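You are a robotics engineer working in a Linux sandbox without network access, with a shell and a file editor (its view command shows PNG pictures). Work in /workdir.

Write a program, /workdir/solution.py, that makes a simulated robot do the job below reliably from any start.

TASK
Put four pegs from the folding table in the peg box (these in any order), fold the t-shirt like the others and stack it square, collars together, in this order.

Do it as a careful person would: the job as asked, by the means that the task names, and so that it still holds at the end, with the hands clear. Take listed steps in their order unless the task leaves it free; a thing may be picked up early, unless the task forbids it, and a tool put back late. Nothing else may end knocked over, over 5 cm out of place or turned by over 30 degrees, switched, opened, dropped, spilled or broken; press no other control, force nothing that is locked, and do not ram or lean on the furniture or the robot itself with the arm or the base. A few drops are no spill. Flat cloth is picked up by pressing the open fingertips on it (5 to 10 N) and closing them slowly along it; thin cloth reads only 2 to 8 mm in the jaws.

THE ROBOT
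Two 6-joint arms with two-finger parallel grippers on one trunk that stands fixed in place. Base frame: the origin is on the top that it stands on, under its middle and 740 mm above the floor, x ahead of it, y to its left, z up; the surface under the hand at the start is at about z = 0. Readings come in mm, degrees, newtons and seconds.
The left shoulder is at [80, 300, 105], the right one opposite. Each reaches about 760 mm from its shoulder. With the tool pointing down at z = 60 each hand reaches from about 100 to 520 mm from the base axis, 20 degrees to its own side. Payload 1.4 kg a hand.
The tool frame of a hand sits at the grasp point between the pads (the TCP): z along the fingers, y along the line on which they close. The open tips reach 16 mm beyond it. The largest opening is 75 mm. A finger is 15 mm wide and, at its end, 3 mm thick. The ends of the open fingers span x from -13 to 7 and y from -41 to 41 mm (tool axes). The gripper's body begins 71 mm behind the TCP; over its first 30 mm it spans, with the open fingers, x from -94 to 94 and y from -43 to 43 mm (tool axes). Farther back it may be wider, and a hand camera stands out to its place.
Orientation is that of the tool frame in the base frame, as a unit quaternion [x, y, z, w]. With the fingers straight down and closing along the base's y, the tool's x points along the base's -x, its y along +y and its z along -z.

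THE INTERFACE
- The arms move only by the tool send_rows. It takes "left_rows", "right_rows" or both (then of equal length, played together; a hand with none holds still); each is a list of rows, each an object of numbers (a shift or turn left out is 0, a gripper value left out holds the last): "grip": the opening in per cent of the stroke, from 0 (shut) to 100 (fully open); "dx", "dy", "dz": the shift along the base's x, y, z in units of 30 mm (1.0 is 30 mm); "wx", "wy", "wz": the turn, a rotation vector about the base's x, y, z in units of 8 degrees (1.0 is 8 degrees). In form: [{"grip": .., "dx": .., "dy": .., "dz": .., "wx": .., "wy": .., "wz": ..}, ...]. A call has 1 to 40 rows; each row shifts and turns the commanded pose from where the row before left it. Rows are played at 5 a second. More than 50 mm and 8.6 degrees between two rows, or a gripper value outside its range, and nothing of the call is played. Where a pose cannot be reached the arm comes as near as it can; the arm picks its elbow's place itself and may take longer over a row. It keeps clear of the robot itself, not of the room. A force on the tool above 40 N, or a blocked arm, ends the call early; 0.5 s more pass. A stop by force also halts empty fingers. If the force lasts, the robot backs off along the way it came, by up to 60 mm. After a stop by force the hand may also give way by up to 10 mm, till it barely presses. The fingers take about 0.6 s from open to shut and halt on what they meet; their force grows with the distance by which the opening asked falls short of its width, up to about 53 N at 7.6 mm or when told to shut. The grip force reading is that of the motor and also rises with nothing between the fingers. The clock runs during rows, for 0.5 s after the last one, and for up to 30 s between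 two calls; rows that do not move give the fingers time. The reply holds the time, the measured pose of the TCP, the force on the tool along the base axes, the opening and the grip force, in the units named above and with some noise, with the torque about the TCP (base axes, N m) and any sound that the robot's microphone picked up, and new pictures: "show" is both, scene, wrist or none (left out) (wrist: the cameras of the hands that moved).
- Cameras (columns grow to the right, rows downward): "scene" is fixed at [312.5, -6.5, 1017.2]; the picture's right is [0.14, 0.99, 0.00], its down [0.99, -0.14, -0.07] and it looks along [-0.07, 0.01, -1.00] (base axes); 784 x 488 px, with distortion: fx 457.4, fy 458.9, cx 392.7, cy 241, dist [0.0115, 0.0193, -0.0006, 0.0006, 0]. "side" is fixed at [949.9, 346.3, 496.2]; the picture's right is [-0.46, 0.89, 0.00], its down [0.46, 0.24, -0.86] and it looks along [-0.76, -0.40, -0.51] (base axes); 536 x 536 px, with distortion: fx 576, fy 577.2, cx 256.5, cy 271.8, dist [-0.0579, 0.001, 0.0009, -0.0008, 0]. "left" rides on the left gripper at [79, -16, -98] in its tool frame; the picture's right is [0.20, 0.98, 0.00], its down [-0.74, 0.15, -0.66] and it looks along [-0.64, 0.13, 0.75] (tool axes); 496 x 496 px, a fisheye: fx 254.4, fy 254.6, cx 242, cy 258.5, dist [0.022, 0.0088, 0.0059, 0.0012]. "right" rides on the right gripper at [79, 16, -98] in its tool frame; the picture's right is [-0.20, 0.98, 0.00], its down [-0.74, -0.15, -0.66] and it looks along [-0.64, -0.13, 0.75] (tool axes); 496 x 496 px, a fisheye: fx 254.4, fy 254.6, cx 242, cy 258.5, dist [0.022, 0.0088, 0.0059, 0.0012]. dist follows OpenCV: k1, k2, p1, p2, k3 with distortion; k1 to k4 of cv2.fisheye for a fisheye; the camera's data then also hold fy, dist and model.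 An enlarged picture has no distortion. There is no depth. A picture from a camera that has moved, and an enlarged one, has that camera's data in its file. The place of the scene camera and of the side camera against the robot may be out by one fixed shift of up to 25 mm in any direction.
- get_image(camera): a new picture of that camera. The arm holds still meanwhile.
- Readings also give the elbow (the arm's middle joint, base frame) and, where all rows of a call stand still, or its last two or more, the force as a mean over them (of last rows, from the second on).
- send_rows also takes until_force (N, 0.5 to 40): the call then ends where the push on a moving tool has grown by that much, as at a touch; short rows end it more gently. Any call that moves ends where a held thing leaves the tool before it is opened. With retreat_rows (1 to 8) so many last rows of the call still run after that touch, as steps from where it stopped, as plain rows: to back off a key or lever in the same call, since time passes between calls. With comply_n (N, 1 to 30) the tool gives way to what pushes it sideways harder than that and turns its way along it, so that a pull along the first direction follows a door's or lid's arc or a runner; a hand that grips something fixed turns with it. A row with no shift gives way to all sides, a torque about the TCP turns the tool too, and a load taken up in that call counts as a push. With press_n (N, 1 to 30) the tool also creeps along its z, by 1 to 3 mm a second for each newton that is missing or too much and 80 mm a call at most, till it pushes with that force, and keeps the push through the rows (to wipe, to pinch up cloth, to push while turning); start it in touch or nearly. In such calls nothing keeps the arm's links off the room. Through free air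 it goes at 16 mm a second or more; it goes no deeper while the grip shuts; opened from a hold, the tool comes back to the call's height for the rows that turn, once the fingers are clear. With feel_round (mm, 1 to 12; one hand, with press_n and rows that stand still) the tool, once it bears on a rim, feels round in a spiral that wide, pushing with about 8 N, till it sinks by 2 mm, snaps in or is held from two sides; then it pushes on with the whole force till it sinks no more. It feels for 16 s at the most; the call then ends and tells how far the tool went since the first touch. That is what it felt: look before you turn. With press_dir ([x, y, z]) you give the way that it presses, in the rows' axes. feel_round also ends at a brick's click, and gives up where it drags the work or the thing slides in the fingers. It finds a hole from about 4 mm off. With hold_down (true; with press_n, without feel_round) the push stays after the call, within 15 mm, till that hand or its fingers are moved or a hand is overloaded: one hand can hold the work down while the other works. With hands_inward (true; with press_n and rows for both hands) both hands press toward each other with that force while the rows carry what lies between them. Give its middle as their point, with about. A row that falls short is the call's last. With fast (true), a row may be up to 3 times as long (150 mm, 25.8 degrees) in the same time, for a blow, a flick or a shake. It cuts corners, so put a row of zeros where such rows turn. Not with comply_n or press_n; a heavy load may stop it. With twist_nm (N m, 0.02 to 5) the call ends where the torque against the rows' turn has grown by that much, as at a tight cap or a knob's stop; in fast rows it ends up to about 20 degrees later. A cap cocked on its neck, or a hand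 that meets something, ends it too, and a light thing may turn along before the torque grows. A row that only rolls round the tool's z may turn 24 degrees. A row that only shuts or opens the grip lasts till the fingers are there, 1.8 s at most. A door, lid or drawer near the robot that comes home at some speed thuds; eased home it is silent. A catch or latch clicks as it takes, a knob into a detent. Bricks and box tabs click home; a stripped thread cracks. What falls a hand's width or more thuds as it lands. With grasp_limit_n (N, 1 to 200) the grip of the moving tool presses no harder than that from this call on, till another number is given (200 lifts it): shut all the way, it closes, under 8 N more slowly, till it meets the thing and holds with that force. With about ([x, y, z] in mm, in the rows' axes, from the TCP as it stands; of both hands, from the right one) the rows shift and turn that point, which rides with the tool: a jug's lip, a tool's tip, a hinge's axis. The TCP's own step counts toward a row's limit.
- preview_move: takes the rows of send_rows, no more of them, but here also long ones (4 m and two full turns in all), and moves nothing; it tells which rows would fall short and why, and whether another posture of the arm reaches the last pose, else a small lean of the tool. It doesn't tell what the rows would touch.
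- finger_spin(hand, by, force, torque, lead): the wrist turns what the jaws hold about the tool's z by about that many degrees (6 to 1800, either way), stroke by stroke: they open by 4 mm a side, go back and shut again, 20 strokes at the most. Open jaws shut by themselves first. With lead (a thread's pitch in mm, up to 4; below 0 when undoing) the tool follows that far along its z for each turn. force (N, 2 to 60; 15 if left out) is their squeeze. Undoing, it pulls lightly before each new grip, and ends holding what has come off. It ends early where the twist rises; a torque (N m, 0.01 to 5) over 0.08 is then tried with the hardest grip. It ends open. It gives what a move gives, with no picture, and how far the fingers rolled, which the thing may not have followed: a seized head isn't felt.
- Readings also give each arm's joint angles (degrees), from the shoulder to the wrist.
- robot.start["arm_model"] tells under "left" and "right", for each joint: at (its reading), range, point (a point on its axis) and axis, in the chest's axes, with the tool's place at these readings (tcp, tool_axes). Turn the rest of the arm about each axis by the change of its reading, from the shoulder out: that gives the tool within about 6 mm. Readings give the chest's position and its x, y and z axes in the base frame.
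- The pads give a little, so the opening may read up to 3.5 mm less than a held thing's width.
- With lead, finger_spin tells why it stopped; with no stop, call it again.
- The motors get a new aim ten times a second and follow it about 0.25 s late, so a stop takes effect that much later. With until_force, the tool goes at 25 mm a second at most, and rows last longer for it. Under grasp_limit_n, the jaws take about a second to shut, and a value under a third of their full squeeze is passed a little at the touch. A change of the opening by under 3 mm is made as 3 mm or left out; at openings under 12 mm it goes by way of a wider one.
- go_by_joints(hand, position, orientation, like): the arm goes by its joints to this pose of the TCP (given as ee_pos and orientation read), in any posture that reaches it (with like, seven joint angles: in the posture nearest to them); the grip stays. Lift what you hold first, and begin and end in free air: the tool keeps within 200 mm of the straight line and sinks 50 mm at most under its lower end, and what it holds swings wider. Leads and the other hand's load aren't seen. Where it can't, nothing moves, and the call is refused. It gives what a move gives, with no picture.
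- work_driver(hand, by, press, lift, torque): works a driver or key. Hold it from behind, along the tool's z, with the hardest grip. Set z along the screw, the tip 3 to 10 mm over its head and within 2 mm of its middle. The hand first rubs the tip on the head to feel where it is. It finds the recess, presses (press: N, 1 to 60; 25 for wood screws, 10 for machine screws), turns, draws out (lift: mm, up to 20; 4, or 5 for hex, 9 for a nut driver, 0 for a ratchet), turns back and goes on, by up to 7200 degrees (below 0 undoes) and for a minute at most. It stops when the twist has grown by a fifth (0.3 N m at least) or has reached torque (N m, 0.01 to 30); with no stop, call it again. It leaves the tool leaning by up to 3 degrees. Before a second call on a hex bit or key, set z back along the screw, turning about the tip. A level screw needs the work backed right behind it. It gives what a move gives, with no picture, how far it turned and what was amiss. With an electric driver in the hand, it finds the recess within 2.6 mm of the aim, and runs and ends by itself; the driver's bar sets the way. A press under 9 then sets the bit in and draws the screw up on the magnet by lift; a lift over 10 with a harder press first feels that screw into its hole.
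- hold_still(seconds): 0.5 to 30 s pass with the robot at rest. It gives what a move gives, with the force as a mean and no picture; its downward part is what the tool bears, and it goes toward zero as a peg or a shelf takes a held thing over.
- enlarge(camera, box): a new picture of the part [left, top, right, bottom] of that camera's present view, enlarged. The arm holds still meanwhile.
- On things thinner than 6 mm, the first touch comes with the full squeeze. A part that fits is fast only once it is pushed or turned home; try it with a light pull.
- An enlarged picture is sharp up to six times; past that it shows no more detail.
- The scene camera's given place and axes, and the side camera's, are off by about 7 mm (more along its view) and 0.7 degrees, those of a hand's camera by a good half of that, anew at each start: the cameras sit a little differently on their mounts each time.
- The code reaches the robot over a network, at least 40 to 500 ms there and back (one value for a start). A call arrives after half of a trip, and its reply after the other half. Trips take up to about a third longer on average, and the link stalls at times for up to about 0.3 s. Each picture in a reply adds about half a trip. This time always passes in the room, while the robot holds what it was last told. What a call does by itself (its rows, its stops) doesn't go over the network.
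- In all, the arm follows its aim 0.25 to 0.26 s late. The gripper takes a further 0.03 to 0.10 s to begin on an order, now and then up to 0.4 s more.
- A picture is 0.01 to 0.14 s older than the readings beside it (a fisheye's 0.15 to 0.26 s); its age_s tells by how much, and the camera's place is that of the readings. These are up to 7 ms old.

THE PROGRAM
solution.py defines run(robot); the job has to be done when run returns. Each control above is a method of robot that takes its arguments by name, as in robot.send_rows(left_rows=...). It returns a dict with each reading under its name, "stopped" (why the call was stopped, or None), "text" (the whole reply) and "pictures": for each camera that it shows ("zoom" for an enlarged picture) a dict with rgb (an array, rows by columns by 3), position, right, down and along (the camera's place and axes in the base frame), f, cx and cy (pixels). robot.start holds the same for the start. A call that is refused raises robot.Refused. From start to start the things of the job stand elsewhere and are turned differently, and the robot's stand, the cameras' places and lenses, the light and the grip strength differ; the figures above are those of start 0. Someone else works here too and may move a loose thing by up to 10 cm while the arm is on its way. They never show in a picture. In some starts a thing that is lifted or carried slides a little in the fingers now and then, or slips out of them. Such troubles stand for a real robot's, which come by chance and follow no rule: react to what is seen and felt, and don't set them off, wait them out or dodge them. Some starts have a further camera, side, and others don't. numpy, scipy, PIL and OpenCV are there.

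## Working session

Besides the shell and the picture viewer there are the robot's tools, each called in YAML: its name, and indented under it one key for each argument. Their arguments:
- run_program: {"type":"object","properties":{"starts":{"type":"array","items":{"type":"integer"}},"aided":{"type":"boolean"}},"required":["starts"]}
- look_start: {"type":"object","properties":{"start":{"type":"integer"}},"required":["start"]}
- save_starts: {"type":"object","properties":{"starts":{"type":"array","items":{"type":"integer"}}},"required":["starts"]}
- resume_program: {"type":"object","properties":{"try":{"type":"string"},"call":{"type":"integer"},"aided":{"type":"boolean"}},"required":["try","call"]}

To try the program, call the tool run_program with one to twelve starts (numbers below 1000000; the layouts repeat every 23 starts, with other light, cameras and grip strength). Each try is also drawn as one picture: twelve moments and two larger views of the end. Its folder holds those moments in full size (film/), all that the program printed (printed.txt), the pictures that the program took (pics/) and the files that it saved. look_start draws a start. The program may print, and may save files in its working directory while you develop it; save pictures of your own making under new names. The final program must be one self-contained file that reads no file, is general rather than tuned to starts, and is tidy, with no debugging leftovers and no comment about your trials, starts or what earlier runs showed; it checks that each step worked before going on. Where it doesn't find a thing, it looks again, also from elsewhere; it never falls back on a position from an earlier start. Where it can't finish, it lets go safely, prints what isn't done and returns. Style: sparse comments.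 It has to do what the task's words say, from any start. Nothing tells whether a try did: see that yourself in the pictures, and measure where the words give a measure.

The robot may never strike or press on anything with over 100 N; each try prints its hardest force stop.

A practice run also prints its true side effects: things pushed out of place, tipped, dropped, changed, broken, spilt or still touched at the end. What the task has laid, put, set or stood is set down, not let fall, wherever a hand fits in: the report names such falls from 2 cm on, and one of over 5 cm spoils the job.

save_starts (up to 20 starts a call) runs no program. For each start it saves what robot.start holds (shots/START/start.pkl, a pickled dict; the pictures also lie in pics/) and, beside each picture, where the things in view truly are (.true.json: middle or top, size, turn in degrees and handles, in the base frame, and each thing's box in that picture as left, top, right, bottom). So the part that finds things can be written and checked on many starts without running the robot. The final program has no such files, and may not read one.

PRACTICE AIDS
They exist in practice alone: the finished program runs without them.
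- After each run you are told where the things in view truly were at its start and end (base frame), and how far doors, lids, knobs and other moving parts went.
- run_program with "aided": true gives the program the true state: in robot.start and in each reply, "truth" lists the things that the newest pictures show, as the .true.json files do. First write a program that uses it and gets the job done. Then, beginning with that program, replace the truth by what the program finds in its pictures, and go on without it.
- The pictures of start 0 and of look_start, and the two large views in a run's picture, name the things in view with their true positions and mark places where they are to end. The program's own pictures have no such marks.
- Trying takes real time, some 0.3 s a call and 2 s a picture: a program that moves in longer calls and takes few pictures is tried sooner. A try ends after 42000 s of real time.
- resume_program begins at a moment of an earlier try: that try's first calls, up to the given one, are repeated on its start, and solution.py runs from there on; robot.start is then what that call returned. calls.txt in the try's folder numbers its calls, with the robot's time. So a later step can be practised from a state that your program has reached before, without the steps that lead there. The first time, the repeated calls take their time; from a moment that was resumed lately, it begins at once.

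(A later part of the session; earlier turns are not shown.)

View /workdir/tmp/a.png

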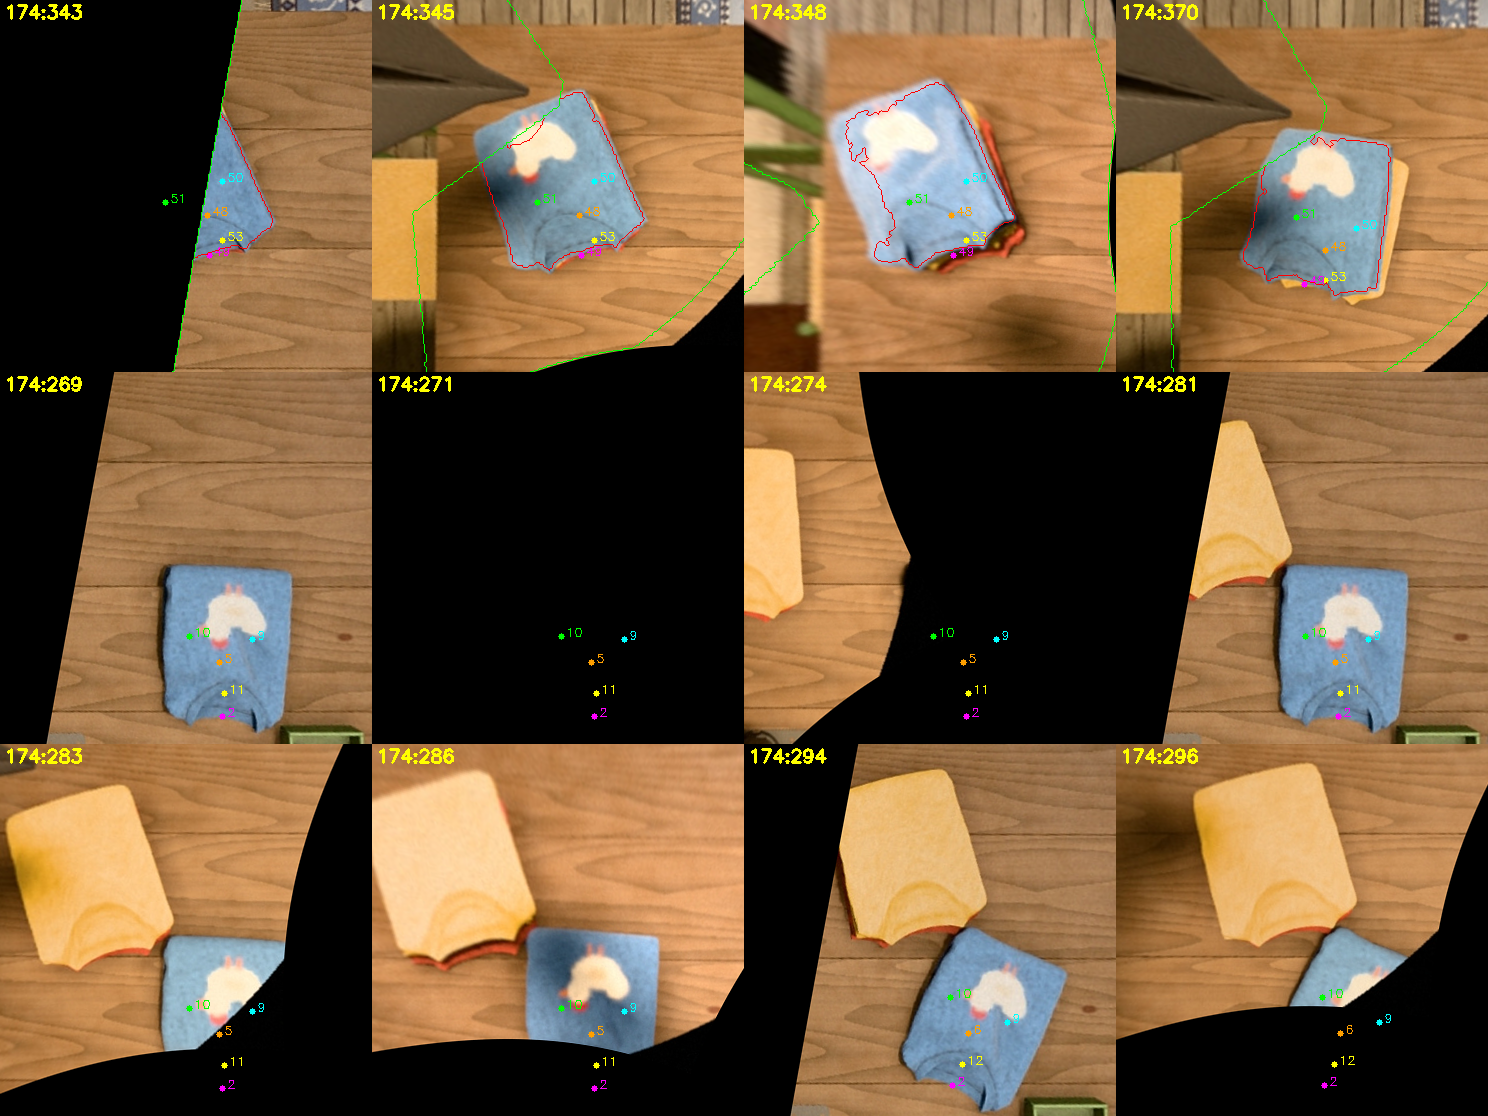

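```bash
cd /workdir; wc -l src/*.py; cat src/b_rig.py
```

```text
   271 src/a_kin.py
   249 src/b_rig.py
   229 src/c_view.py
   152 src/d_things.py
    76 src/devlog.py
   318 src/e_pegs.py
    37 src/exp10.py
    23 src/exp11.py
    12 src/exp12.py
    21 src/exp13.py
    17 src/exp14.py
    19 src/exp15.py
    14 src/exp5.py
    51 src/exp6.py
    62 src/exp7.py
    59 src/exp8.py
    33 src/exp9.py
   140 src/f_shirt.py
   373 src/g_cloth.py
   138 src/h_fold.py
   241 src/i_pile.py
   143 src/j_stack.py
    27 src/z_run.py
  2705 total


SHORTFALL = re.compile(r'(left|right) hand out of reach.*?row (\d+).*?short by ([\d.]+) mm and ([\d.]+) degrees')


class Rig:
    """Plays paths of true waypoints as rows and keeps track of the commanded poses."""

    def __init__(self, robot):
        self.robot = robot
        self.last = robot.start
        self.arms = {hand: Arm(hand) for hand in HANDS}
        self.aim, self.sent = {}, {}
        self.scene_error, self.grain = np.zeros(6), None
        self.homes = {hand: self.reading(hand) for hand in HANDS}
        for hand in HANDS:
            self.sync(hand)

    def call(self, name, **args):
        reply = getattr(self.robot, name)(**args)
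        if 'left_ee_pos' in reply:
            self.last = reply
        return reply

    def reading(self, hand):
        return np.array(self.last[hand + '_ee_pos'], float), Rot.from_quat(self.last[hand + '_orientation']).as_matrix()

    def pos(self, hand):
        return self.arms[hand].true_pose(*self.reading(hand))[0]

    def width(self, hand):
        return float(self.last[hand + '_width'])

    def sync(self, hand, pose=None):
        self.sent[hand] = pose or self.reading(hand)
        self.aim[hand] = self.arms[hand].describe(*self.arms[hand].true_pose(*self.sent[hand]))

    def here(self, hand, z=None, shift=(0.0, 0.0)):
        w = self.aim[hand]
        return waypoint(w[:2] + shift, w[2] if z is None else z, w[3], w[4:])

    def track(self, paths, speeds):
        """Cuts paths with equally many waypoints into rows; also tells the row at which each leg begins."""
        knots = {h: [self.aim[h]] + [self.arms[h].within(w) for w in np.atleast_2d(p)] for h, p in paths.items()}
        track = {h: [k[0]] for h, k in knots.items()}
        lead, begins = next(iter(paths)), []
        for i, speed in enumerate(np.broadcast_to(speeds, len(knots[lead]) - 1)):
            begins.append(len(track[lead]) - 1)
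            limit = (135.0, 23.0) if speed > 230 else (47.0, 8.0)
            count = max(self.steps(k[i], k[i + 1], speed / 5, min(limit[1], max(8.0, speed / 22))) for k in knots.values())
            for j in range(1, count + 1):
                goal = {h: self.arms[h].within(k[i] + (k[i + 1] - k[i]) * j / count, 1.5) for h, k in knots.items()}
                parts = max(self.steps(track[h][-1], goal[h], *limit) for h in knots)
                for h in knots:
                    track[h] += list(np.linspace(track[h][-1], goal[h], parts + 1)[1:])
        return {h: t[1:] for h, t in track.items()}, begins

    @staticmethod
    def steps(a, b, length, angle):
        turn = max(np.linalg.norm(turn_between(attitude(a), attitude(b))), abs(b[3] - a[3]))
        return max(1, math.ceil(max(dist(a[:3], b[:3]) / length, turn / angle)))

    def rows(self, hand, poses):
        rows = []
        for (p, R), (q, S) in zip([self.sent[hand]] + poses, poses):
            values = np.r_[(q - p) / 30, turn_between(R, S) / 8]
            rows.append(dict(zip(('dx', 'dy', 'dz', 'wx', 'wy', 'wz'), map(float, values))))
        return rows

    def move(self, paths, speed=230.0, opening=None, rest=0, **options):
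        """Follows the paths; speed and opening (mm) may be given per leg. Returns whether all rows ran."""
        track, begins = self.track(paths, speed)
        orders = {row: w for row, w in zip(begins, opening if isinstance(opening, list) else [opening]) if w is not None}
        return self.play({h: t + t[-1:] * rest for h, t in track.items()}, orders, **options)

    def play(self, track, orders, **options):
        """Sends a track of waypoints, with openings at some of them. A few millimetres that the robot refuses are done without."""
        poses = {h: [self.arms[h].order(w) for w in t] for h, t in track.items()}
        rows = {h: self.rows(h, p) for h, p in poses.items()}
        for hand, (i, opening) in itertools.product(rows, orders.items()):
            rows[hand][i]['grip'] = float(np.clip(opening / 0.75, 0, 100))
        sizes = np.array([[math.hypot(r['dx'], r['dy'], r['dz']) * 30 / 49.8, math.hypot(r['wx'], r['wy'], r['wz']) * 8 / 8.55]
                          for hand_rows in rows.values() for r in hand_rows])
        if sizes.max() > 1:
            options['fast'] = True
        played, count, forgone, lag = 0, len(sizes) // len(rows), 0, {hand: np.zeros(3) for hand in rows}
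        while played < count:
            reply = self.call('send_rows', **{h + '_rows': r[played:played + 40] for h, r in rows.items()}, **options)
            shortfalls = SHORTFALL.findall(reply['text'])
            played = min(count, played + min((int(row) for _, row, _, _ in shortfalls), default=40))
            for hand, _, length, angle in shortfalls:
                lag[hand] += float(length) * unit([rows[hand][played - 1][axis] for axis in ('dx', 'dy', 'dz')])
                forgone += float(length) + 5 * float(angle)
            if reply.get('stopped') or forgone > 18 or reply['text'].count('out of reach') > len(shortfalls):
                for hand in rows:
                    self.sync(hand)
                return False
        for hand in rows:
            self.aim[hand], self.sent[hand] = track[hand][-1], poses[hand][-1]
            if lag[hand].any():
                self.sync(hand, (self.sent[hand][0] - lag[hand], self.sent[hand][1]))
        return True

    def jaws(self, hand, opening, **options):
        return self.move({hand: self.here(hand)}, opening=opening, **options)

    def ways(self, goals, height=150.0, low=85.0):
        """(tight, legs) of plans for going to the goals, the best first: high or low, wide or drawn in, together or in turn."""
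        routes = {hand: [] if hand in goals else [(0, None, self.arms[hand].sweep(self.aim[hand]))] for hand in HANDS}
        for drawn_in, z in itertools.product((False, True), (height, low)):
            for hand, goal in goals.items():
                arm = self.arms[hand]
                path = arm.route(self.aim[hand], goal, z, drawn_in) + [goal]
                swept = arm.sweep([self.aim[hand]] + path)
                routes[hand].append((40 * (z < height) + 30 * drawn_in + 4 * max(0, 6 - arm.room(swept)) ** 2, path, swept))
            found = []
            for both in itertools.product(*routes.values()):
                costs, paths, swept = (dict(zip(HANDS, values)) for values in zip(*both))
                plans = [([{h: paths[h] for h in goals}], gaps_between(*swept.values()))]
                for one, other in itertools.permutations(goals, 2):
                    gaps = np.r_[gaps_between(swept[one], swept[other][0]), gaps_between(swept[one][-1], swept[other])]
                    plans.append(([{one: paths[one]}, {other: paths[other]}], gaps))
                found += [(np.sum(np.maximum(36 - gaps, 0) ** 2) + 40 * len(legs) + sum(costs.values()), gaps.min() < 55, legs)
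                          for legs, gaps in plans]
            found.sort(key=lambda option: option[0])
            if found[0][0] < 100:
                break
        beginnings = {}
        for _, tight, legs in found:
            beginnings.setdefault(tuple(map(id, legs[0].values())), (tight, legs))
        return list(beginnings.values())

    def passable(self, legs):
        """Whether the robot lets the arms take these legs, one after the other, from where they are."""
        track = {hand: [] for leg in legs for hand in leg}
        for leg in legs:
            count = len(next(iter(leg.values())))
            for hand, path in track.items():
                path += list(leg.get(hand, (path[-1:] or [self.aim[hand]]) * count))
        rows = {h + '_rows': self.rows(h, [self.arms[h].order(self.arms[h].within(w)) for w in t]) for h, t in track.items()}
        try:
            return 'fall short' not in self.call('preview_move', **rows)['text']
        except self.robot.Refused:
            return False

    def untangle(self):
        """Where the arms are close together, one of them takes the short step that parts them best. Returns whether one did."""
        spheres = {hand: self.arms[hand].spheres(self.arms[hand].within(self.aim[hand])) for hand in HANDS}
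        crowded, steps = crowding(*spheres.values()), []
        if gaps_between(*spheres.values()) > 50:
            return False
        for hand, arm in self.arms.items():
            here = self.aim[hand]
            shifts = [(0, 0)] + [55 * way(arm.radial(here) + turn) for turn in range(0, 360, 45)]
            for shift, rise, spin, lean in itertools.product(shifts, (0, 50), (0, 25, -25), (1, 0.5)):
                w = arm.within(waypoint(here[:2] + shift, here[2] + rise, here[3] + spin, lean * here[4:]))
                swept = arm.sweep([here, w])[1:]
                if arm.room(swept) > min(0, arm.room(spheres[hand])):
                    steps.append((np.mean([crowding(balls, spheres[OTHER[hand]]) for balls in swept]), {hand: [w]}))
        steps = [step for rating, step in sorted(steps, key=lambda option: option[0]) if rating < crowded]
        step = next((step for step in steps[:60:4] if self.passable([step])), None)
        note('untangle', gaps_between(*spheres.values()), step)  # dev
        if step:
            self.move(step, speed=150)
        return bool(step)

    def travel(self, goals, height=150.0, **options):
        """Goes over everything on the table to the goals."""
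        attempt = 0
        for _ in range(12):
            plans = self.ways(goals, height, 85.0 if attempt < 2 else 65.0)
            legs = next((legs for tight, legs in plans[attempt // 3:][:10] if not (tight or attempt) or self.passable(legs)), None)
            if legs is None and self.untangle():
                continue
            if all(self.move(paths, speed=430, **options) for paths in legs or plans[attempt % len(plans)][1]):
                return True
            attempt += 1
            if attempt == 5:
                break
        return False

    def park(self, hands=HANDS):
        goals = {h: waypoint((112, 590 * SIDE[h]), 200, 80 * SIDE[h]) for h in hands}
        goals = {h: w for h, w in goals.items() if dist(self.aim[h][:3], w[:3]) > 25}
        if goals:
            self.travel(goals, rest=1)
        for hand in goals:
            if dist(self.reading(hand)[0], self.sent[hand][0]) > 5:
                self.sync(hand)

    def put_down(self):
        """Lowers whatever a hand still holds, and lets go of it."""
        for hand in HANDS:
            self.sync(hand)
            if 0.4 < self.width(hand) < 20:
                self.move({hand: self.here(hand, 18)}, speed=100, until_force=12)
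                self.move({hand: [self.here(hand), self.here(hand, 120)]}, speed=100, opening=[30, None])

    def can_follow(self, paths):
        """Whether the arms, coming from where they are, take these waypoints without meeting the robot or the chair."""
        if any(self.arms[h].chair_room(self.arms[h].sweep(path)) < 0 for h, path in paths.items()):
            return False
        return self.passable(self.ways({h: path[0] for h, path in paths.items()})[0][1] + [paths])

    def scene_view(self, region=None):
        """A picture of the scene camera, enlarged to a region's corners where those are given."""
        picture = self.robot.start['pictures']['scene']
        if region is not None:
            pixels = View(picture).moved(self.scene_error).pixels(np.c_[region, np.zeros(len(region))])
            size = np.array(picture['rgb'].shape[1::-1]) - 1
            box = np.r_[np.clip(pixels.min(0), 0, size - 80), np.clip(pixels.max(0), 80, size)]
            picture = self.call('enlarge', camera='scene', box=[int(v) for v in box])['pictures']['zoom']
        else:
            picture = self.call('get_image', camera='scene')['pictures']['scene']
        return View(picture).moved(self.scene_error)

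    def wrist_view(self, hand):
        picture = self.call('get_image', camera=hand)['pictures'][hand]
        view = View(picture)
        view.hide_gripper(*self.reading(hand), self.width(hand))
        return view.on_arm(self.arms[hand], *self.reading(hand))

    def peek(self, point, radius, hands=HANDS):
        """A wrist picture of a round patch of the table, from as straight above as an arm can manage."""
        ring = np.array([at(point + radius * way(a), 20) for a in range(0, 360, 30)])
        options = []
        for hand in hands:
            arm, picture = self.arms[hand], self.robot.start['pictures'][hand]
            p, R = self.homes[hand]
            lens = View(picture)
            lens.hide_gripper(p, R, 0)
            az = arm.radial(point)
            for back, z, roll in itertools.product(range(-120, 281, 50), (160, 230, 300), (0, 45, -45, 90, -90)):
                w = arm.fitted(waypoint(point - back * way(az), z, az + roll))
                if w is None or arm.span(point) - back < 210 or dist(w[:2], (0, 0)) < 200:
                    continue
                if arm.off_fence(w) < 260 and arm.chair_room(arm.sweep(w)) < 20:
                    continue
                turn = attitude(w) @ R.T
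                view = View(picture, w[:3] + turn @ (lens.place - p), turn @ lens.axes)
                u, v = np.clip(view.pixels(ring), 0, len(lens.clear) - 1).astype(int).T
                missed = np.mean((lens.clear[v, u] == 0) | (np.minimum(u, v) < 8) | (np.maximum(u, v) > len(lens.clear) - 9))
                options.append((np.sum((ring - view.place) ** 2, 1).max() / view.place[2] ** 1.5 * (1 + 12 * missed), hand, w))
        if not options:
            return None
        _, hand, w = min(options, key=lambda option: option[0])
        self.park([OTHER[hand]])
        self.travel({hand: w}, opening=0, rest=1)
        return anchored(self.wrist_view(hand), *self.grain)
```

```bash
cd /workdir; cat src/e_pegs.py
```

```text
SURVEY_POSES = ((230, 100, -50), (420, 130, 30), (330, 240, -10), (330, -110, -100), (490, 110, -85), (210, -50, -45),
                (300, 40, -70), (380, 200, -60), (260, 160, -100))
PEG_SLOTS = ((0, 20, 0, 7), (0, -20, 0, 7), (17, 0, 48, 23), (-17, 0, 48, 23))
SEARCH_SPOTS = ((300, -200), (300, 200), (500, 0), (200, 0), (500, -350), (500, 350), (250, -450), (680, -100))


class Bench:
    """The table as the robot knows it: calibration, the pile, and the work with pegs and box."""

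    def __init__(self, rig):
        self.rig = rig
        self.limits = self.table = None
        self.pile = None
        self.box = self.box_home = None

    def look(self, region=None):
        self.rig.park()
        return self.rig.scene_view(region)

    def headroom(self, hand, w, opening):
        """How far the gripper stays off the box and the pile."""
        points, gaps = np.vstack([self.rig.arms[hand].shell(w), fingertips(w, opening)]), []
        for centre, yaw, length, width, top in ((*self.box, *BOX), (*self.pile, PILE_TOP)):
            beside = np.abs((points[:, :2] - centre) @ rot_z(yaw)[:2, :2]) - (length / 2, width / 2)
            gaps.append(np.c_[beside, points[:, 2] - top].max(1).min())
        return min(gaps)

    def ground(self, p):
        """The height of what lies under the cloth at p."""
        return PILE_TOP + 6 if (np.abs(Frame(*self.pile[:2]).of(p)) < np.array(self.pile[2:]) / 2 - 4).all() else 0.0

    def survey(self):
        """Relates both arms to the scene camera by the wood grain, then measures the pile."""
        rig = self.rig
        scene = self.look()
        self.mark_table([scene])
        reference, known = scene.grain()
        shots, glances = [], []
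        for hand in HANDS:
            matched = 0
            for i, (x, y, yaw) in enumerate(SURVEY_POSES):
                if i >= 6 and matched >= 5:
                    break
                rig.travel({hand: waypoint((x, y * SIDE[hand]), 160, yaw * SIDE[hand])}, opening=0, rest=1)
                glances.append((hand, rig.reading(hand), rig.wrist_view(hand)))
                match = match_grain(glances[-1][2], reference, known & self.table)
                note('grain', hand, i, match and len(match[1][0]))  # dev
                if match:
                    shots.append((*glances[-1], match[1]))
                    matched += 1
            rig.park()
        rig.scene_error = calibrate(scene, shots, rig.arms, rig.homes)
        note('calibration', rig.scene_error, rig.arms['left'].errors, rig.arms['right'].errors)  # dev
        for hand in HANDS:
            rig.sync(hand, rig.sent[hand])
        views = [scene.moved(rig.scene_error)] + [view.on_arm(rig.arms[h], *reading) for h, reading, view in glances]
        self.mark_table(views)
        reference, known = views[0].grain()
        rig.grain = reference, known & self.table
        self.measure_pile(views)

    def mark_table(self, views):
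        self.limits = find_table(views)
        self.table = ((GRID > self.limits[0]) & (GRID < self.limits[1])).all(-1)
        if self.limits[1, 0] < 800:
            self.rig.arms['left'].fence = self.limits[1] - (165, 0)
        note('table', self.limits.ravel())  # dev

    def measure_pile(self, views):
        masks = [pile_mask(view, self.table)[0] for view in views]
        spots = [GRID[m].mean(0) for m in sorted(masks, key=lambda m: abs(m.sum() - 10000))[:2] if m.sum() > 400]
        for spot in spots + [np.array(s, float) for s in SEARCH_SPOTS]:
            for radius in (150, 180, 210):
                view = self.rig.peek(spot, radius)
                if view is None:
                    break
                pile = find_pile(view, self.table)
                note('pile', spot, pile)  # dev
                if pile and dist(pile[0], spot) < 45 and 150 < pile[3] < pile[2] < 300:
                    self.pile = pile
                    return
                mask = pile_mask(view, self.table)[0]
                if mask.sum() < 1500:
                    break
                spot = GRID[mask].mean(0)
        raise Failed('the pile of folded shirts was not found')

    def search(self, finder):
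        """What a finder makes of the scene picture or, failing that, of wrist pictures round the table."""
        found = finder(self.look())
        for spot in SEARCH_SPOTS:
            if found or not sample(self.table, np.array([spot], float))[0]:
                continue
            view = self.rig.peek(np.array(spot, float), 170)
            found = view and finder(view)
        return found

    def locate_box(self, guess=None):
        box = self.search(lambda view: find_box(view, self.table, guess))
        if not box:
            raise Failed('the peg box was not found')
        return box

    def loose_pegs(self, view, box):
        taken = grown(filled(rectangle(*box, *BOX[:2])), 4) | ~grown(self.table, -20) | (GRID[..., 0] < 0) | filled(rectangle((0, 0), 0, 150, 150))
        for arm in self.rig.arms.values():
            taken |= filled(rectangle(arm.base + (0, 130 * arm.side), 0, 130, 380))
        if self.pile:
            taken |= grown(filled(rectangle(*self.pile)), 12)
        return [peg for peg in find_pegs(view, self.table) if sample(taken, peg[0][None])[0] < 0.5]

    def stow_pegs(self):
        stowed, tries, box = 0, [], None
        for _ in range(14):
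            view = self.look()
            box = find_box(view, self.table, box) or self.locate_box()
            pegs = self.loose_pegs(view, box)
            note('pegs', stowed, box, pegs)  # dev
            if stowed >= 4 and all(sum(dist(p[0], t) < 20 for t in tries) > 1 for p in pegs):
                return
            pegs = pegs or self.search(lambda v: self.loose_pegs(v, box))
            if not pegs:
                if stowed < 4:
                    print(f'Only {stowed} pegs were seen going into the box, but no other is left on the table.')
                return
            peg = min(pegs, key=lambda p: dist(p[0], box[0]) + 500 * sum(dist(p[0], t) < 20 for t in tries))
            earlier = sum(dist(peg[0], t) < 20 for t in tries)
            tries.append(peg[0])
            stowed += self.stow(peg, box, PEG_SLOTS[min(stowed, 3)], view, earlier)
        if stowed < 4:
            raise Failed(f'only {stowed} of the four pegs are in the box')

    def grips(self, hand, p, closing, opening, height, tilts=(0,)):
        """(cost, waypoint) of the ways to stand the fingertips at a height over p, closing along a heading."""
        arm, found = self.rig.arms[hand], []
        for yaw, lean, tilt in itertools.product(arm.yaws(p, closing), range(-36, 37, 6), tilts):
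            w = waypoint(p, 0, yaw, lean * way(yaw) + tilt * way(yaw + 90))
            w[2] = height + tip_drop(w, opening)
            if arm.margin(w) > 4 and arm.margin(raised(w, w[2] + 25)) > 2:
                found.append((abs(lean) + 2.5 * abs(tilt) + 0.03 * abs(yaw - arm.radial(p)) + 0.01 * arm.span(p), w))
        return sorted(found, key=lambda option: option[0])

    def carried(self, hand, pick, start, goal, rise):
        """Waypoints that bring a thing, held at pick, from the pose start to the pose goal or its half turn."""
        arm, found = self.rig.arms[hand], []
        for turn in wrap(goal[1] - start[1], 180) + np.array([0, -180, 180]):
            w = raised(moved(pick, start, (goal[0], start[1] + turn)), pick[2] + rise)
            if abs(w[3] - arm.radial(w)) < 114 and arm.margin(w) > 4:
                found.append(w)
        return found

    def plan_peg(self, peg, goals, skip):
        """Hand, pick and place for the first of the goals that the arms can serve."""
        refused, asked = set(), 0
        for (goal, rise), shift in itertools.product(goals, (0, 24, -24)):
            picks = [(cost, hand, pick) for hand in HANDS for cost, pick in
                     self.grips(hand, peg[0] + shift * way(peg[1]), peg[1] + 90, 36, 2, (0, 7, -7, 14, -14))]
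            options = [(cost + 0.02 * abs(place[3] - pick[3]), hand, pick, place) for cost, hand, pick in picks
                       if (hand, *pick) not in refused for place in self.carried(hand, pick, peg, goal, rise)]
            options.sort(key=lambda option: option[0])
            for _, hand, pick, place in options[2 * skip:][:10]:
                inward = pick - np.r_[9 * unit(pick[:2] - self.rig.arms[hand].base), 4, 0, 0, 0]
                path = [raised(pick, 90), inward, pick, raised(pick, 90), raised(place, 90), place]
                if self.rig.can_follow({hand: path}):
                    return hand, pick, place, goal
                asked += 1
                if asked == 60:
                    return None
                if not self.rig.can_follow({hand: path[:3]}):
                    refused.add((hand, *pick))
        return None

    def stow(self, peg, box, slot, view, skip):
        """Brings a peg into the box, or to a free spot that both hands reach. Returns whether it is in the box."""
        rig = self.rig

        def seat(box):
            return box[0] + rot_z(box[1])[:2, :2] @ slot[:2], box[1] + slot[2]

        _, red, _, seen = tints(view, 0.0, self.table)
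        taken = ~seen | (np.abs(red) > 0.2)
        for centre, yaw in find_pegs(view, self.table):
            taken |= filled(rectangle(centre, yaw, 90, 30))
        room = ndimage.distance_transform_edt(~grown(grown(taken, -3), 3)) * CELL
        free = GRID.reshape(-1, 2)[np.argmax(np.minimum(room, 90) - 0.15 * np.linalg.norm(GRID - (280, 0), axis=-1))]
        goals = [(seat(box), slot[3])] + [((free, yaw), 1) for yaw in (0, 60, 120)]
        plan = self.plan_peg(peg, goals, skip) or self.plan_peg(peg, goals, 0)
        note('plan', plan)  # dev
        if plan is None:
            return False
        hand, pick, place, goal = plan
        to_box = goal is goals[0][0]
        rig.travel({hand: raised(pick, 85)}, opening=38, rest=1)
        others = [p[0] for p in find_pegs(view, self.table) if dist(p[0], peg[0]) > 5]
        close = [p[0] - peg[0] for p in find_pegs(rig.wrist_view(hand), self.table)
                 if dist(p[0], peg[0]) < 130 and all(dist(p[0], other) > 20 for other in others)]
        note('hover', close)  # dev
        if close and min(map(np.linalg.norm, close)) > 14 and not skip:
            return False
        rig.move({hand: raised(pick, 45)}, speed=150)
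        rig.move({hand: raised(pick, pick[2] - 7)}, speed=45, rest=1)
        note('touch', rig.pos(hand) - pick[:3])  # dev
        if rig.pos(hand)[2] > pick[2] + 9:
            rig.move({hand: raised(pick, 85)})
            return False
        rig.move({hand: raised(pick, rig.pos(hand)[2] + 1)}, speed=45)
        rig.jaws(hand, 0)
        if not 8 < rig.width(hand) < 24:
            rig.jaws(hand, 38)
            return False
        heap = grown(shirt_mask(view, self.table, 50.0), 60)
        way_over = np.array(rig.arms[hand].route(pick, place, 0))[:, :2]
        height = 145 if sample(heap, np.linspace(way_over[:-1], way_over[1:], 6)).any() else 85
        rig.move({hand: rig.arms[hand].route(pick, place, height) + [raised(place, 85)]}, rest=1)
        if to_box and rig.width(hand) > 8:
            now = find_box(rig.wrist_view(hand), self.table, box)
            note('box', now and (now[0] - box[0], wrap(now[1] - box[1], 180)))  # dev
            if now and (dist(now[0], box[0]) > 9 or abs(wrap(now[1] - box[1], 180)) > 8):
                box = self.locate_box()
                options = self.carried(hand, pick, peg, seat(box), slot[3])
                to_box = bool(options)
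                place = options[0] if options else raised(pick, pick[2] + 1)
                rig.travel({hand: raised(place, 85)}, rest=1)
        if rig.width(hand) < 8:
            return False
        rig.move({hand: raised(place, 62)}, speed=120)
        rig.move({hand: place}, speed=50, rest=1)
        held, height = rig.width(hand), rig.pos(hand)[2]
        note('place', held, height - place[2])  # dev
        if height > place[2] + 6:
            rig.move({hand: raised(place, height)})
        rig.jaws(hand, held + 7)
        rig.move({hand: rig.here(hand, 80)}, speed=150)
        return to_box and held > 8

    def plan_drag(self, stations):
        """Hand and waypoints that drag the box by a wall through poses (centre, yaw)."""
        box, options = self.box, []
        for hand, side in itertools.product(HANDS, (0, 90, 180, 270)):
            arm = self.rig.arms[hand]
            wall = box[0] + way(box[1] + side) * (BOX[side % 180 // 90] / 2 - 4)
            if wall[0] < min(70, box[0][0] + 30):
                continue
            for cost, pick in self.grips(hand, wall, box[1] + side, 8, 24, (0, 6, -6)):
                path = [pick] + [moved(pick, box, station) for station in stations]
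                if all(arm.margin(w) > 4 and abs(w[3] - arm.radial(w)) < 114 for w in path):
                    room = arm.room(arm.sweep([raised(pick, 95)] + path + [raised(path[-1], 95)]))
                    options.append((cost + 10 * (side % 180 > 0) + 4 * max(0, 6 - room), hand, path))
        options.sort(key=lambda option: option[0])
        for _, hand, path in options[:20]:
            if self.rig.can_follow({hand: [raised(path[0], 95)] + path + [raised(path[-1], 95)]}):
                return hand, path, stations[-1]
        return None

    def drag_box(self, hand, path, goal):
        rig = self.rig
        rig.park([OTHER[hand]])
        rig.travel({hand: raised(path[0], 95)}, opening=32, rest=1)
        if not self.box_stands(hand):
            return
        outward = unit(path[0][:2] - self.box[0])
        for offset in (0, 10, -10):
            pick = path[0] + np.r_[offset * outward, 0, 0, 0, 0]
            rig.move({hand: [raised(pick, 72), pick]}, speed=70, rest=1)
            note('wall', offset, rig.pos(hand) - pick[:3])  # dev
            if rig.pos(hand)[2] < pick[2] + 9:
                rig.jaws(hand, 0, grasp_limit_n=25)
                if 2 < rig.width(hand) < 15 and rig.move({hand: path[1:]}, speed=130, rest=1):
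                    self.box = goal
                rig.jaws(hand, 22, grasp_limit_n=200)
                break
            rig.move({hand: raised(pick, 72)})
        rig.move({hand: rig.here(hand, 95)}, speed=150, rest=1)
        self.box_stands(hand)

    def box_stands(self, hand):
        """Whether the box is where it is thought to be; if not, its pose is put right."""
        now = find_box(self.rig.wrist_view(hand), self.table, self.box) or self.locate_box(self.box)
        note('box', now, self.box)  # dev
        if dist(now[0], self.box[0]) < 15 and abs(now[1] - self.box[1]) < 10:
            return True
        self.box = now
        return False

    def slide_box(self, goal):
        """Brings the box to a pose; near the trunk it goes straight in and out."""
        for _ in range(6):
            centre, yaw = self.box
            note('slide', self.box, goal)  # dev
            if dist(centre, goal[0]) < 18 and abs(yaw - goal[1]) < 10:
                return
            leave = enter = []
            if dist(centre, goal[0]) > 45:
                leave = [(np.array([190.0, centre[1]]), yaw)] if centre[0] < 170 else []
                enter = [(goal[0] + (140, 0), goal[1])] if goal[0][0] < 100 else []
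            halfway = np.array([280.0, (centre[1] + goal[0][1]) / 2]), (yaw + goal[1]) / 2
            plan = self.plan_drag(leave + enter + [goal]) or self.plan_drag(leave + [halfway]) or leave and self.plan_drag(leave)
            if not plan:
                return
            self.drag_box(*plan)

    def clear_box(self):
        """Slides the box beside the trunk, to make room for the shirt."""
        self.box = self.box_home = self.locate_box()
        x = max(self.limits[0, 0], -45) + BOX[0] / 2 + 6
        for side in math.copysign(1, self.box[0][1]) * np.array([1, -1]):
            self.slide_box((np.array([x, 124 * side]), self.box[1] - wrap(self.box[1], 180)))
            if self.box[0][0] < 70:
                return
        raise Failed('the peg box could not be moved out of the way')

    def restore_box(self):
        if self.box_home:
            self.slide_box(self.box_home)
            if dist(self.box[0], self.box_home[0]) > 40 or abs(self.box[1] - self.box_home[1]) > 25:
                raise Failed('the peg box is not back in its place')
```

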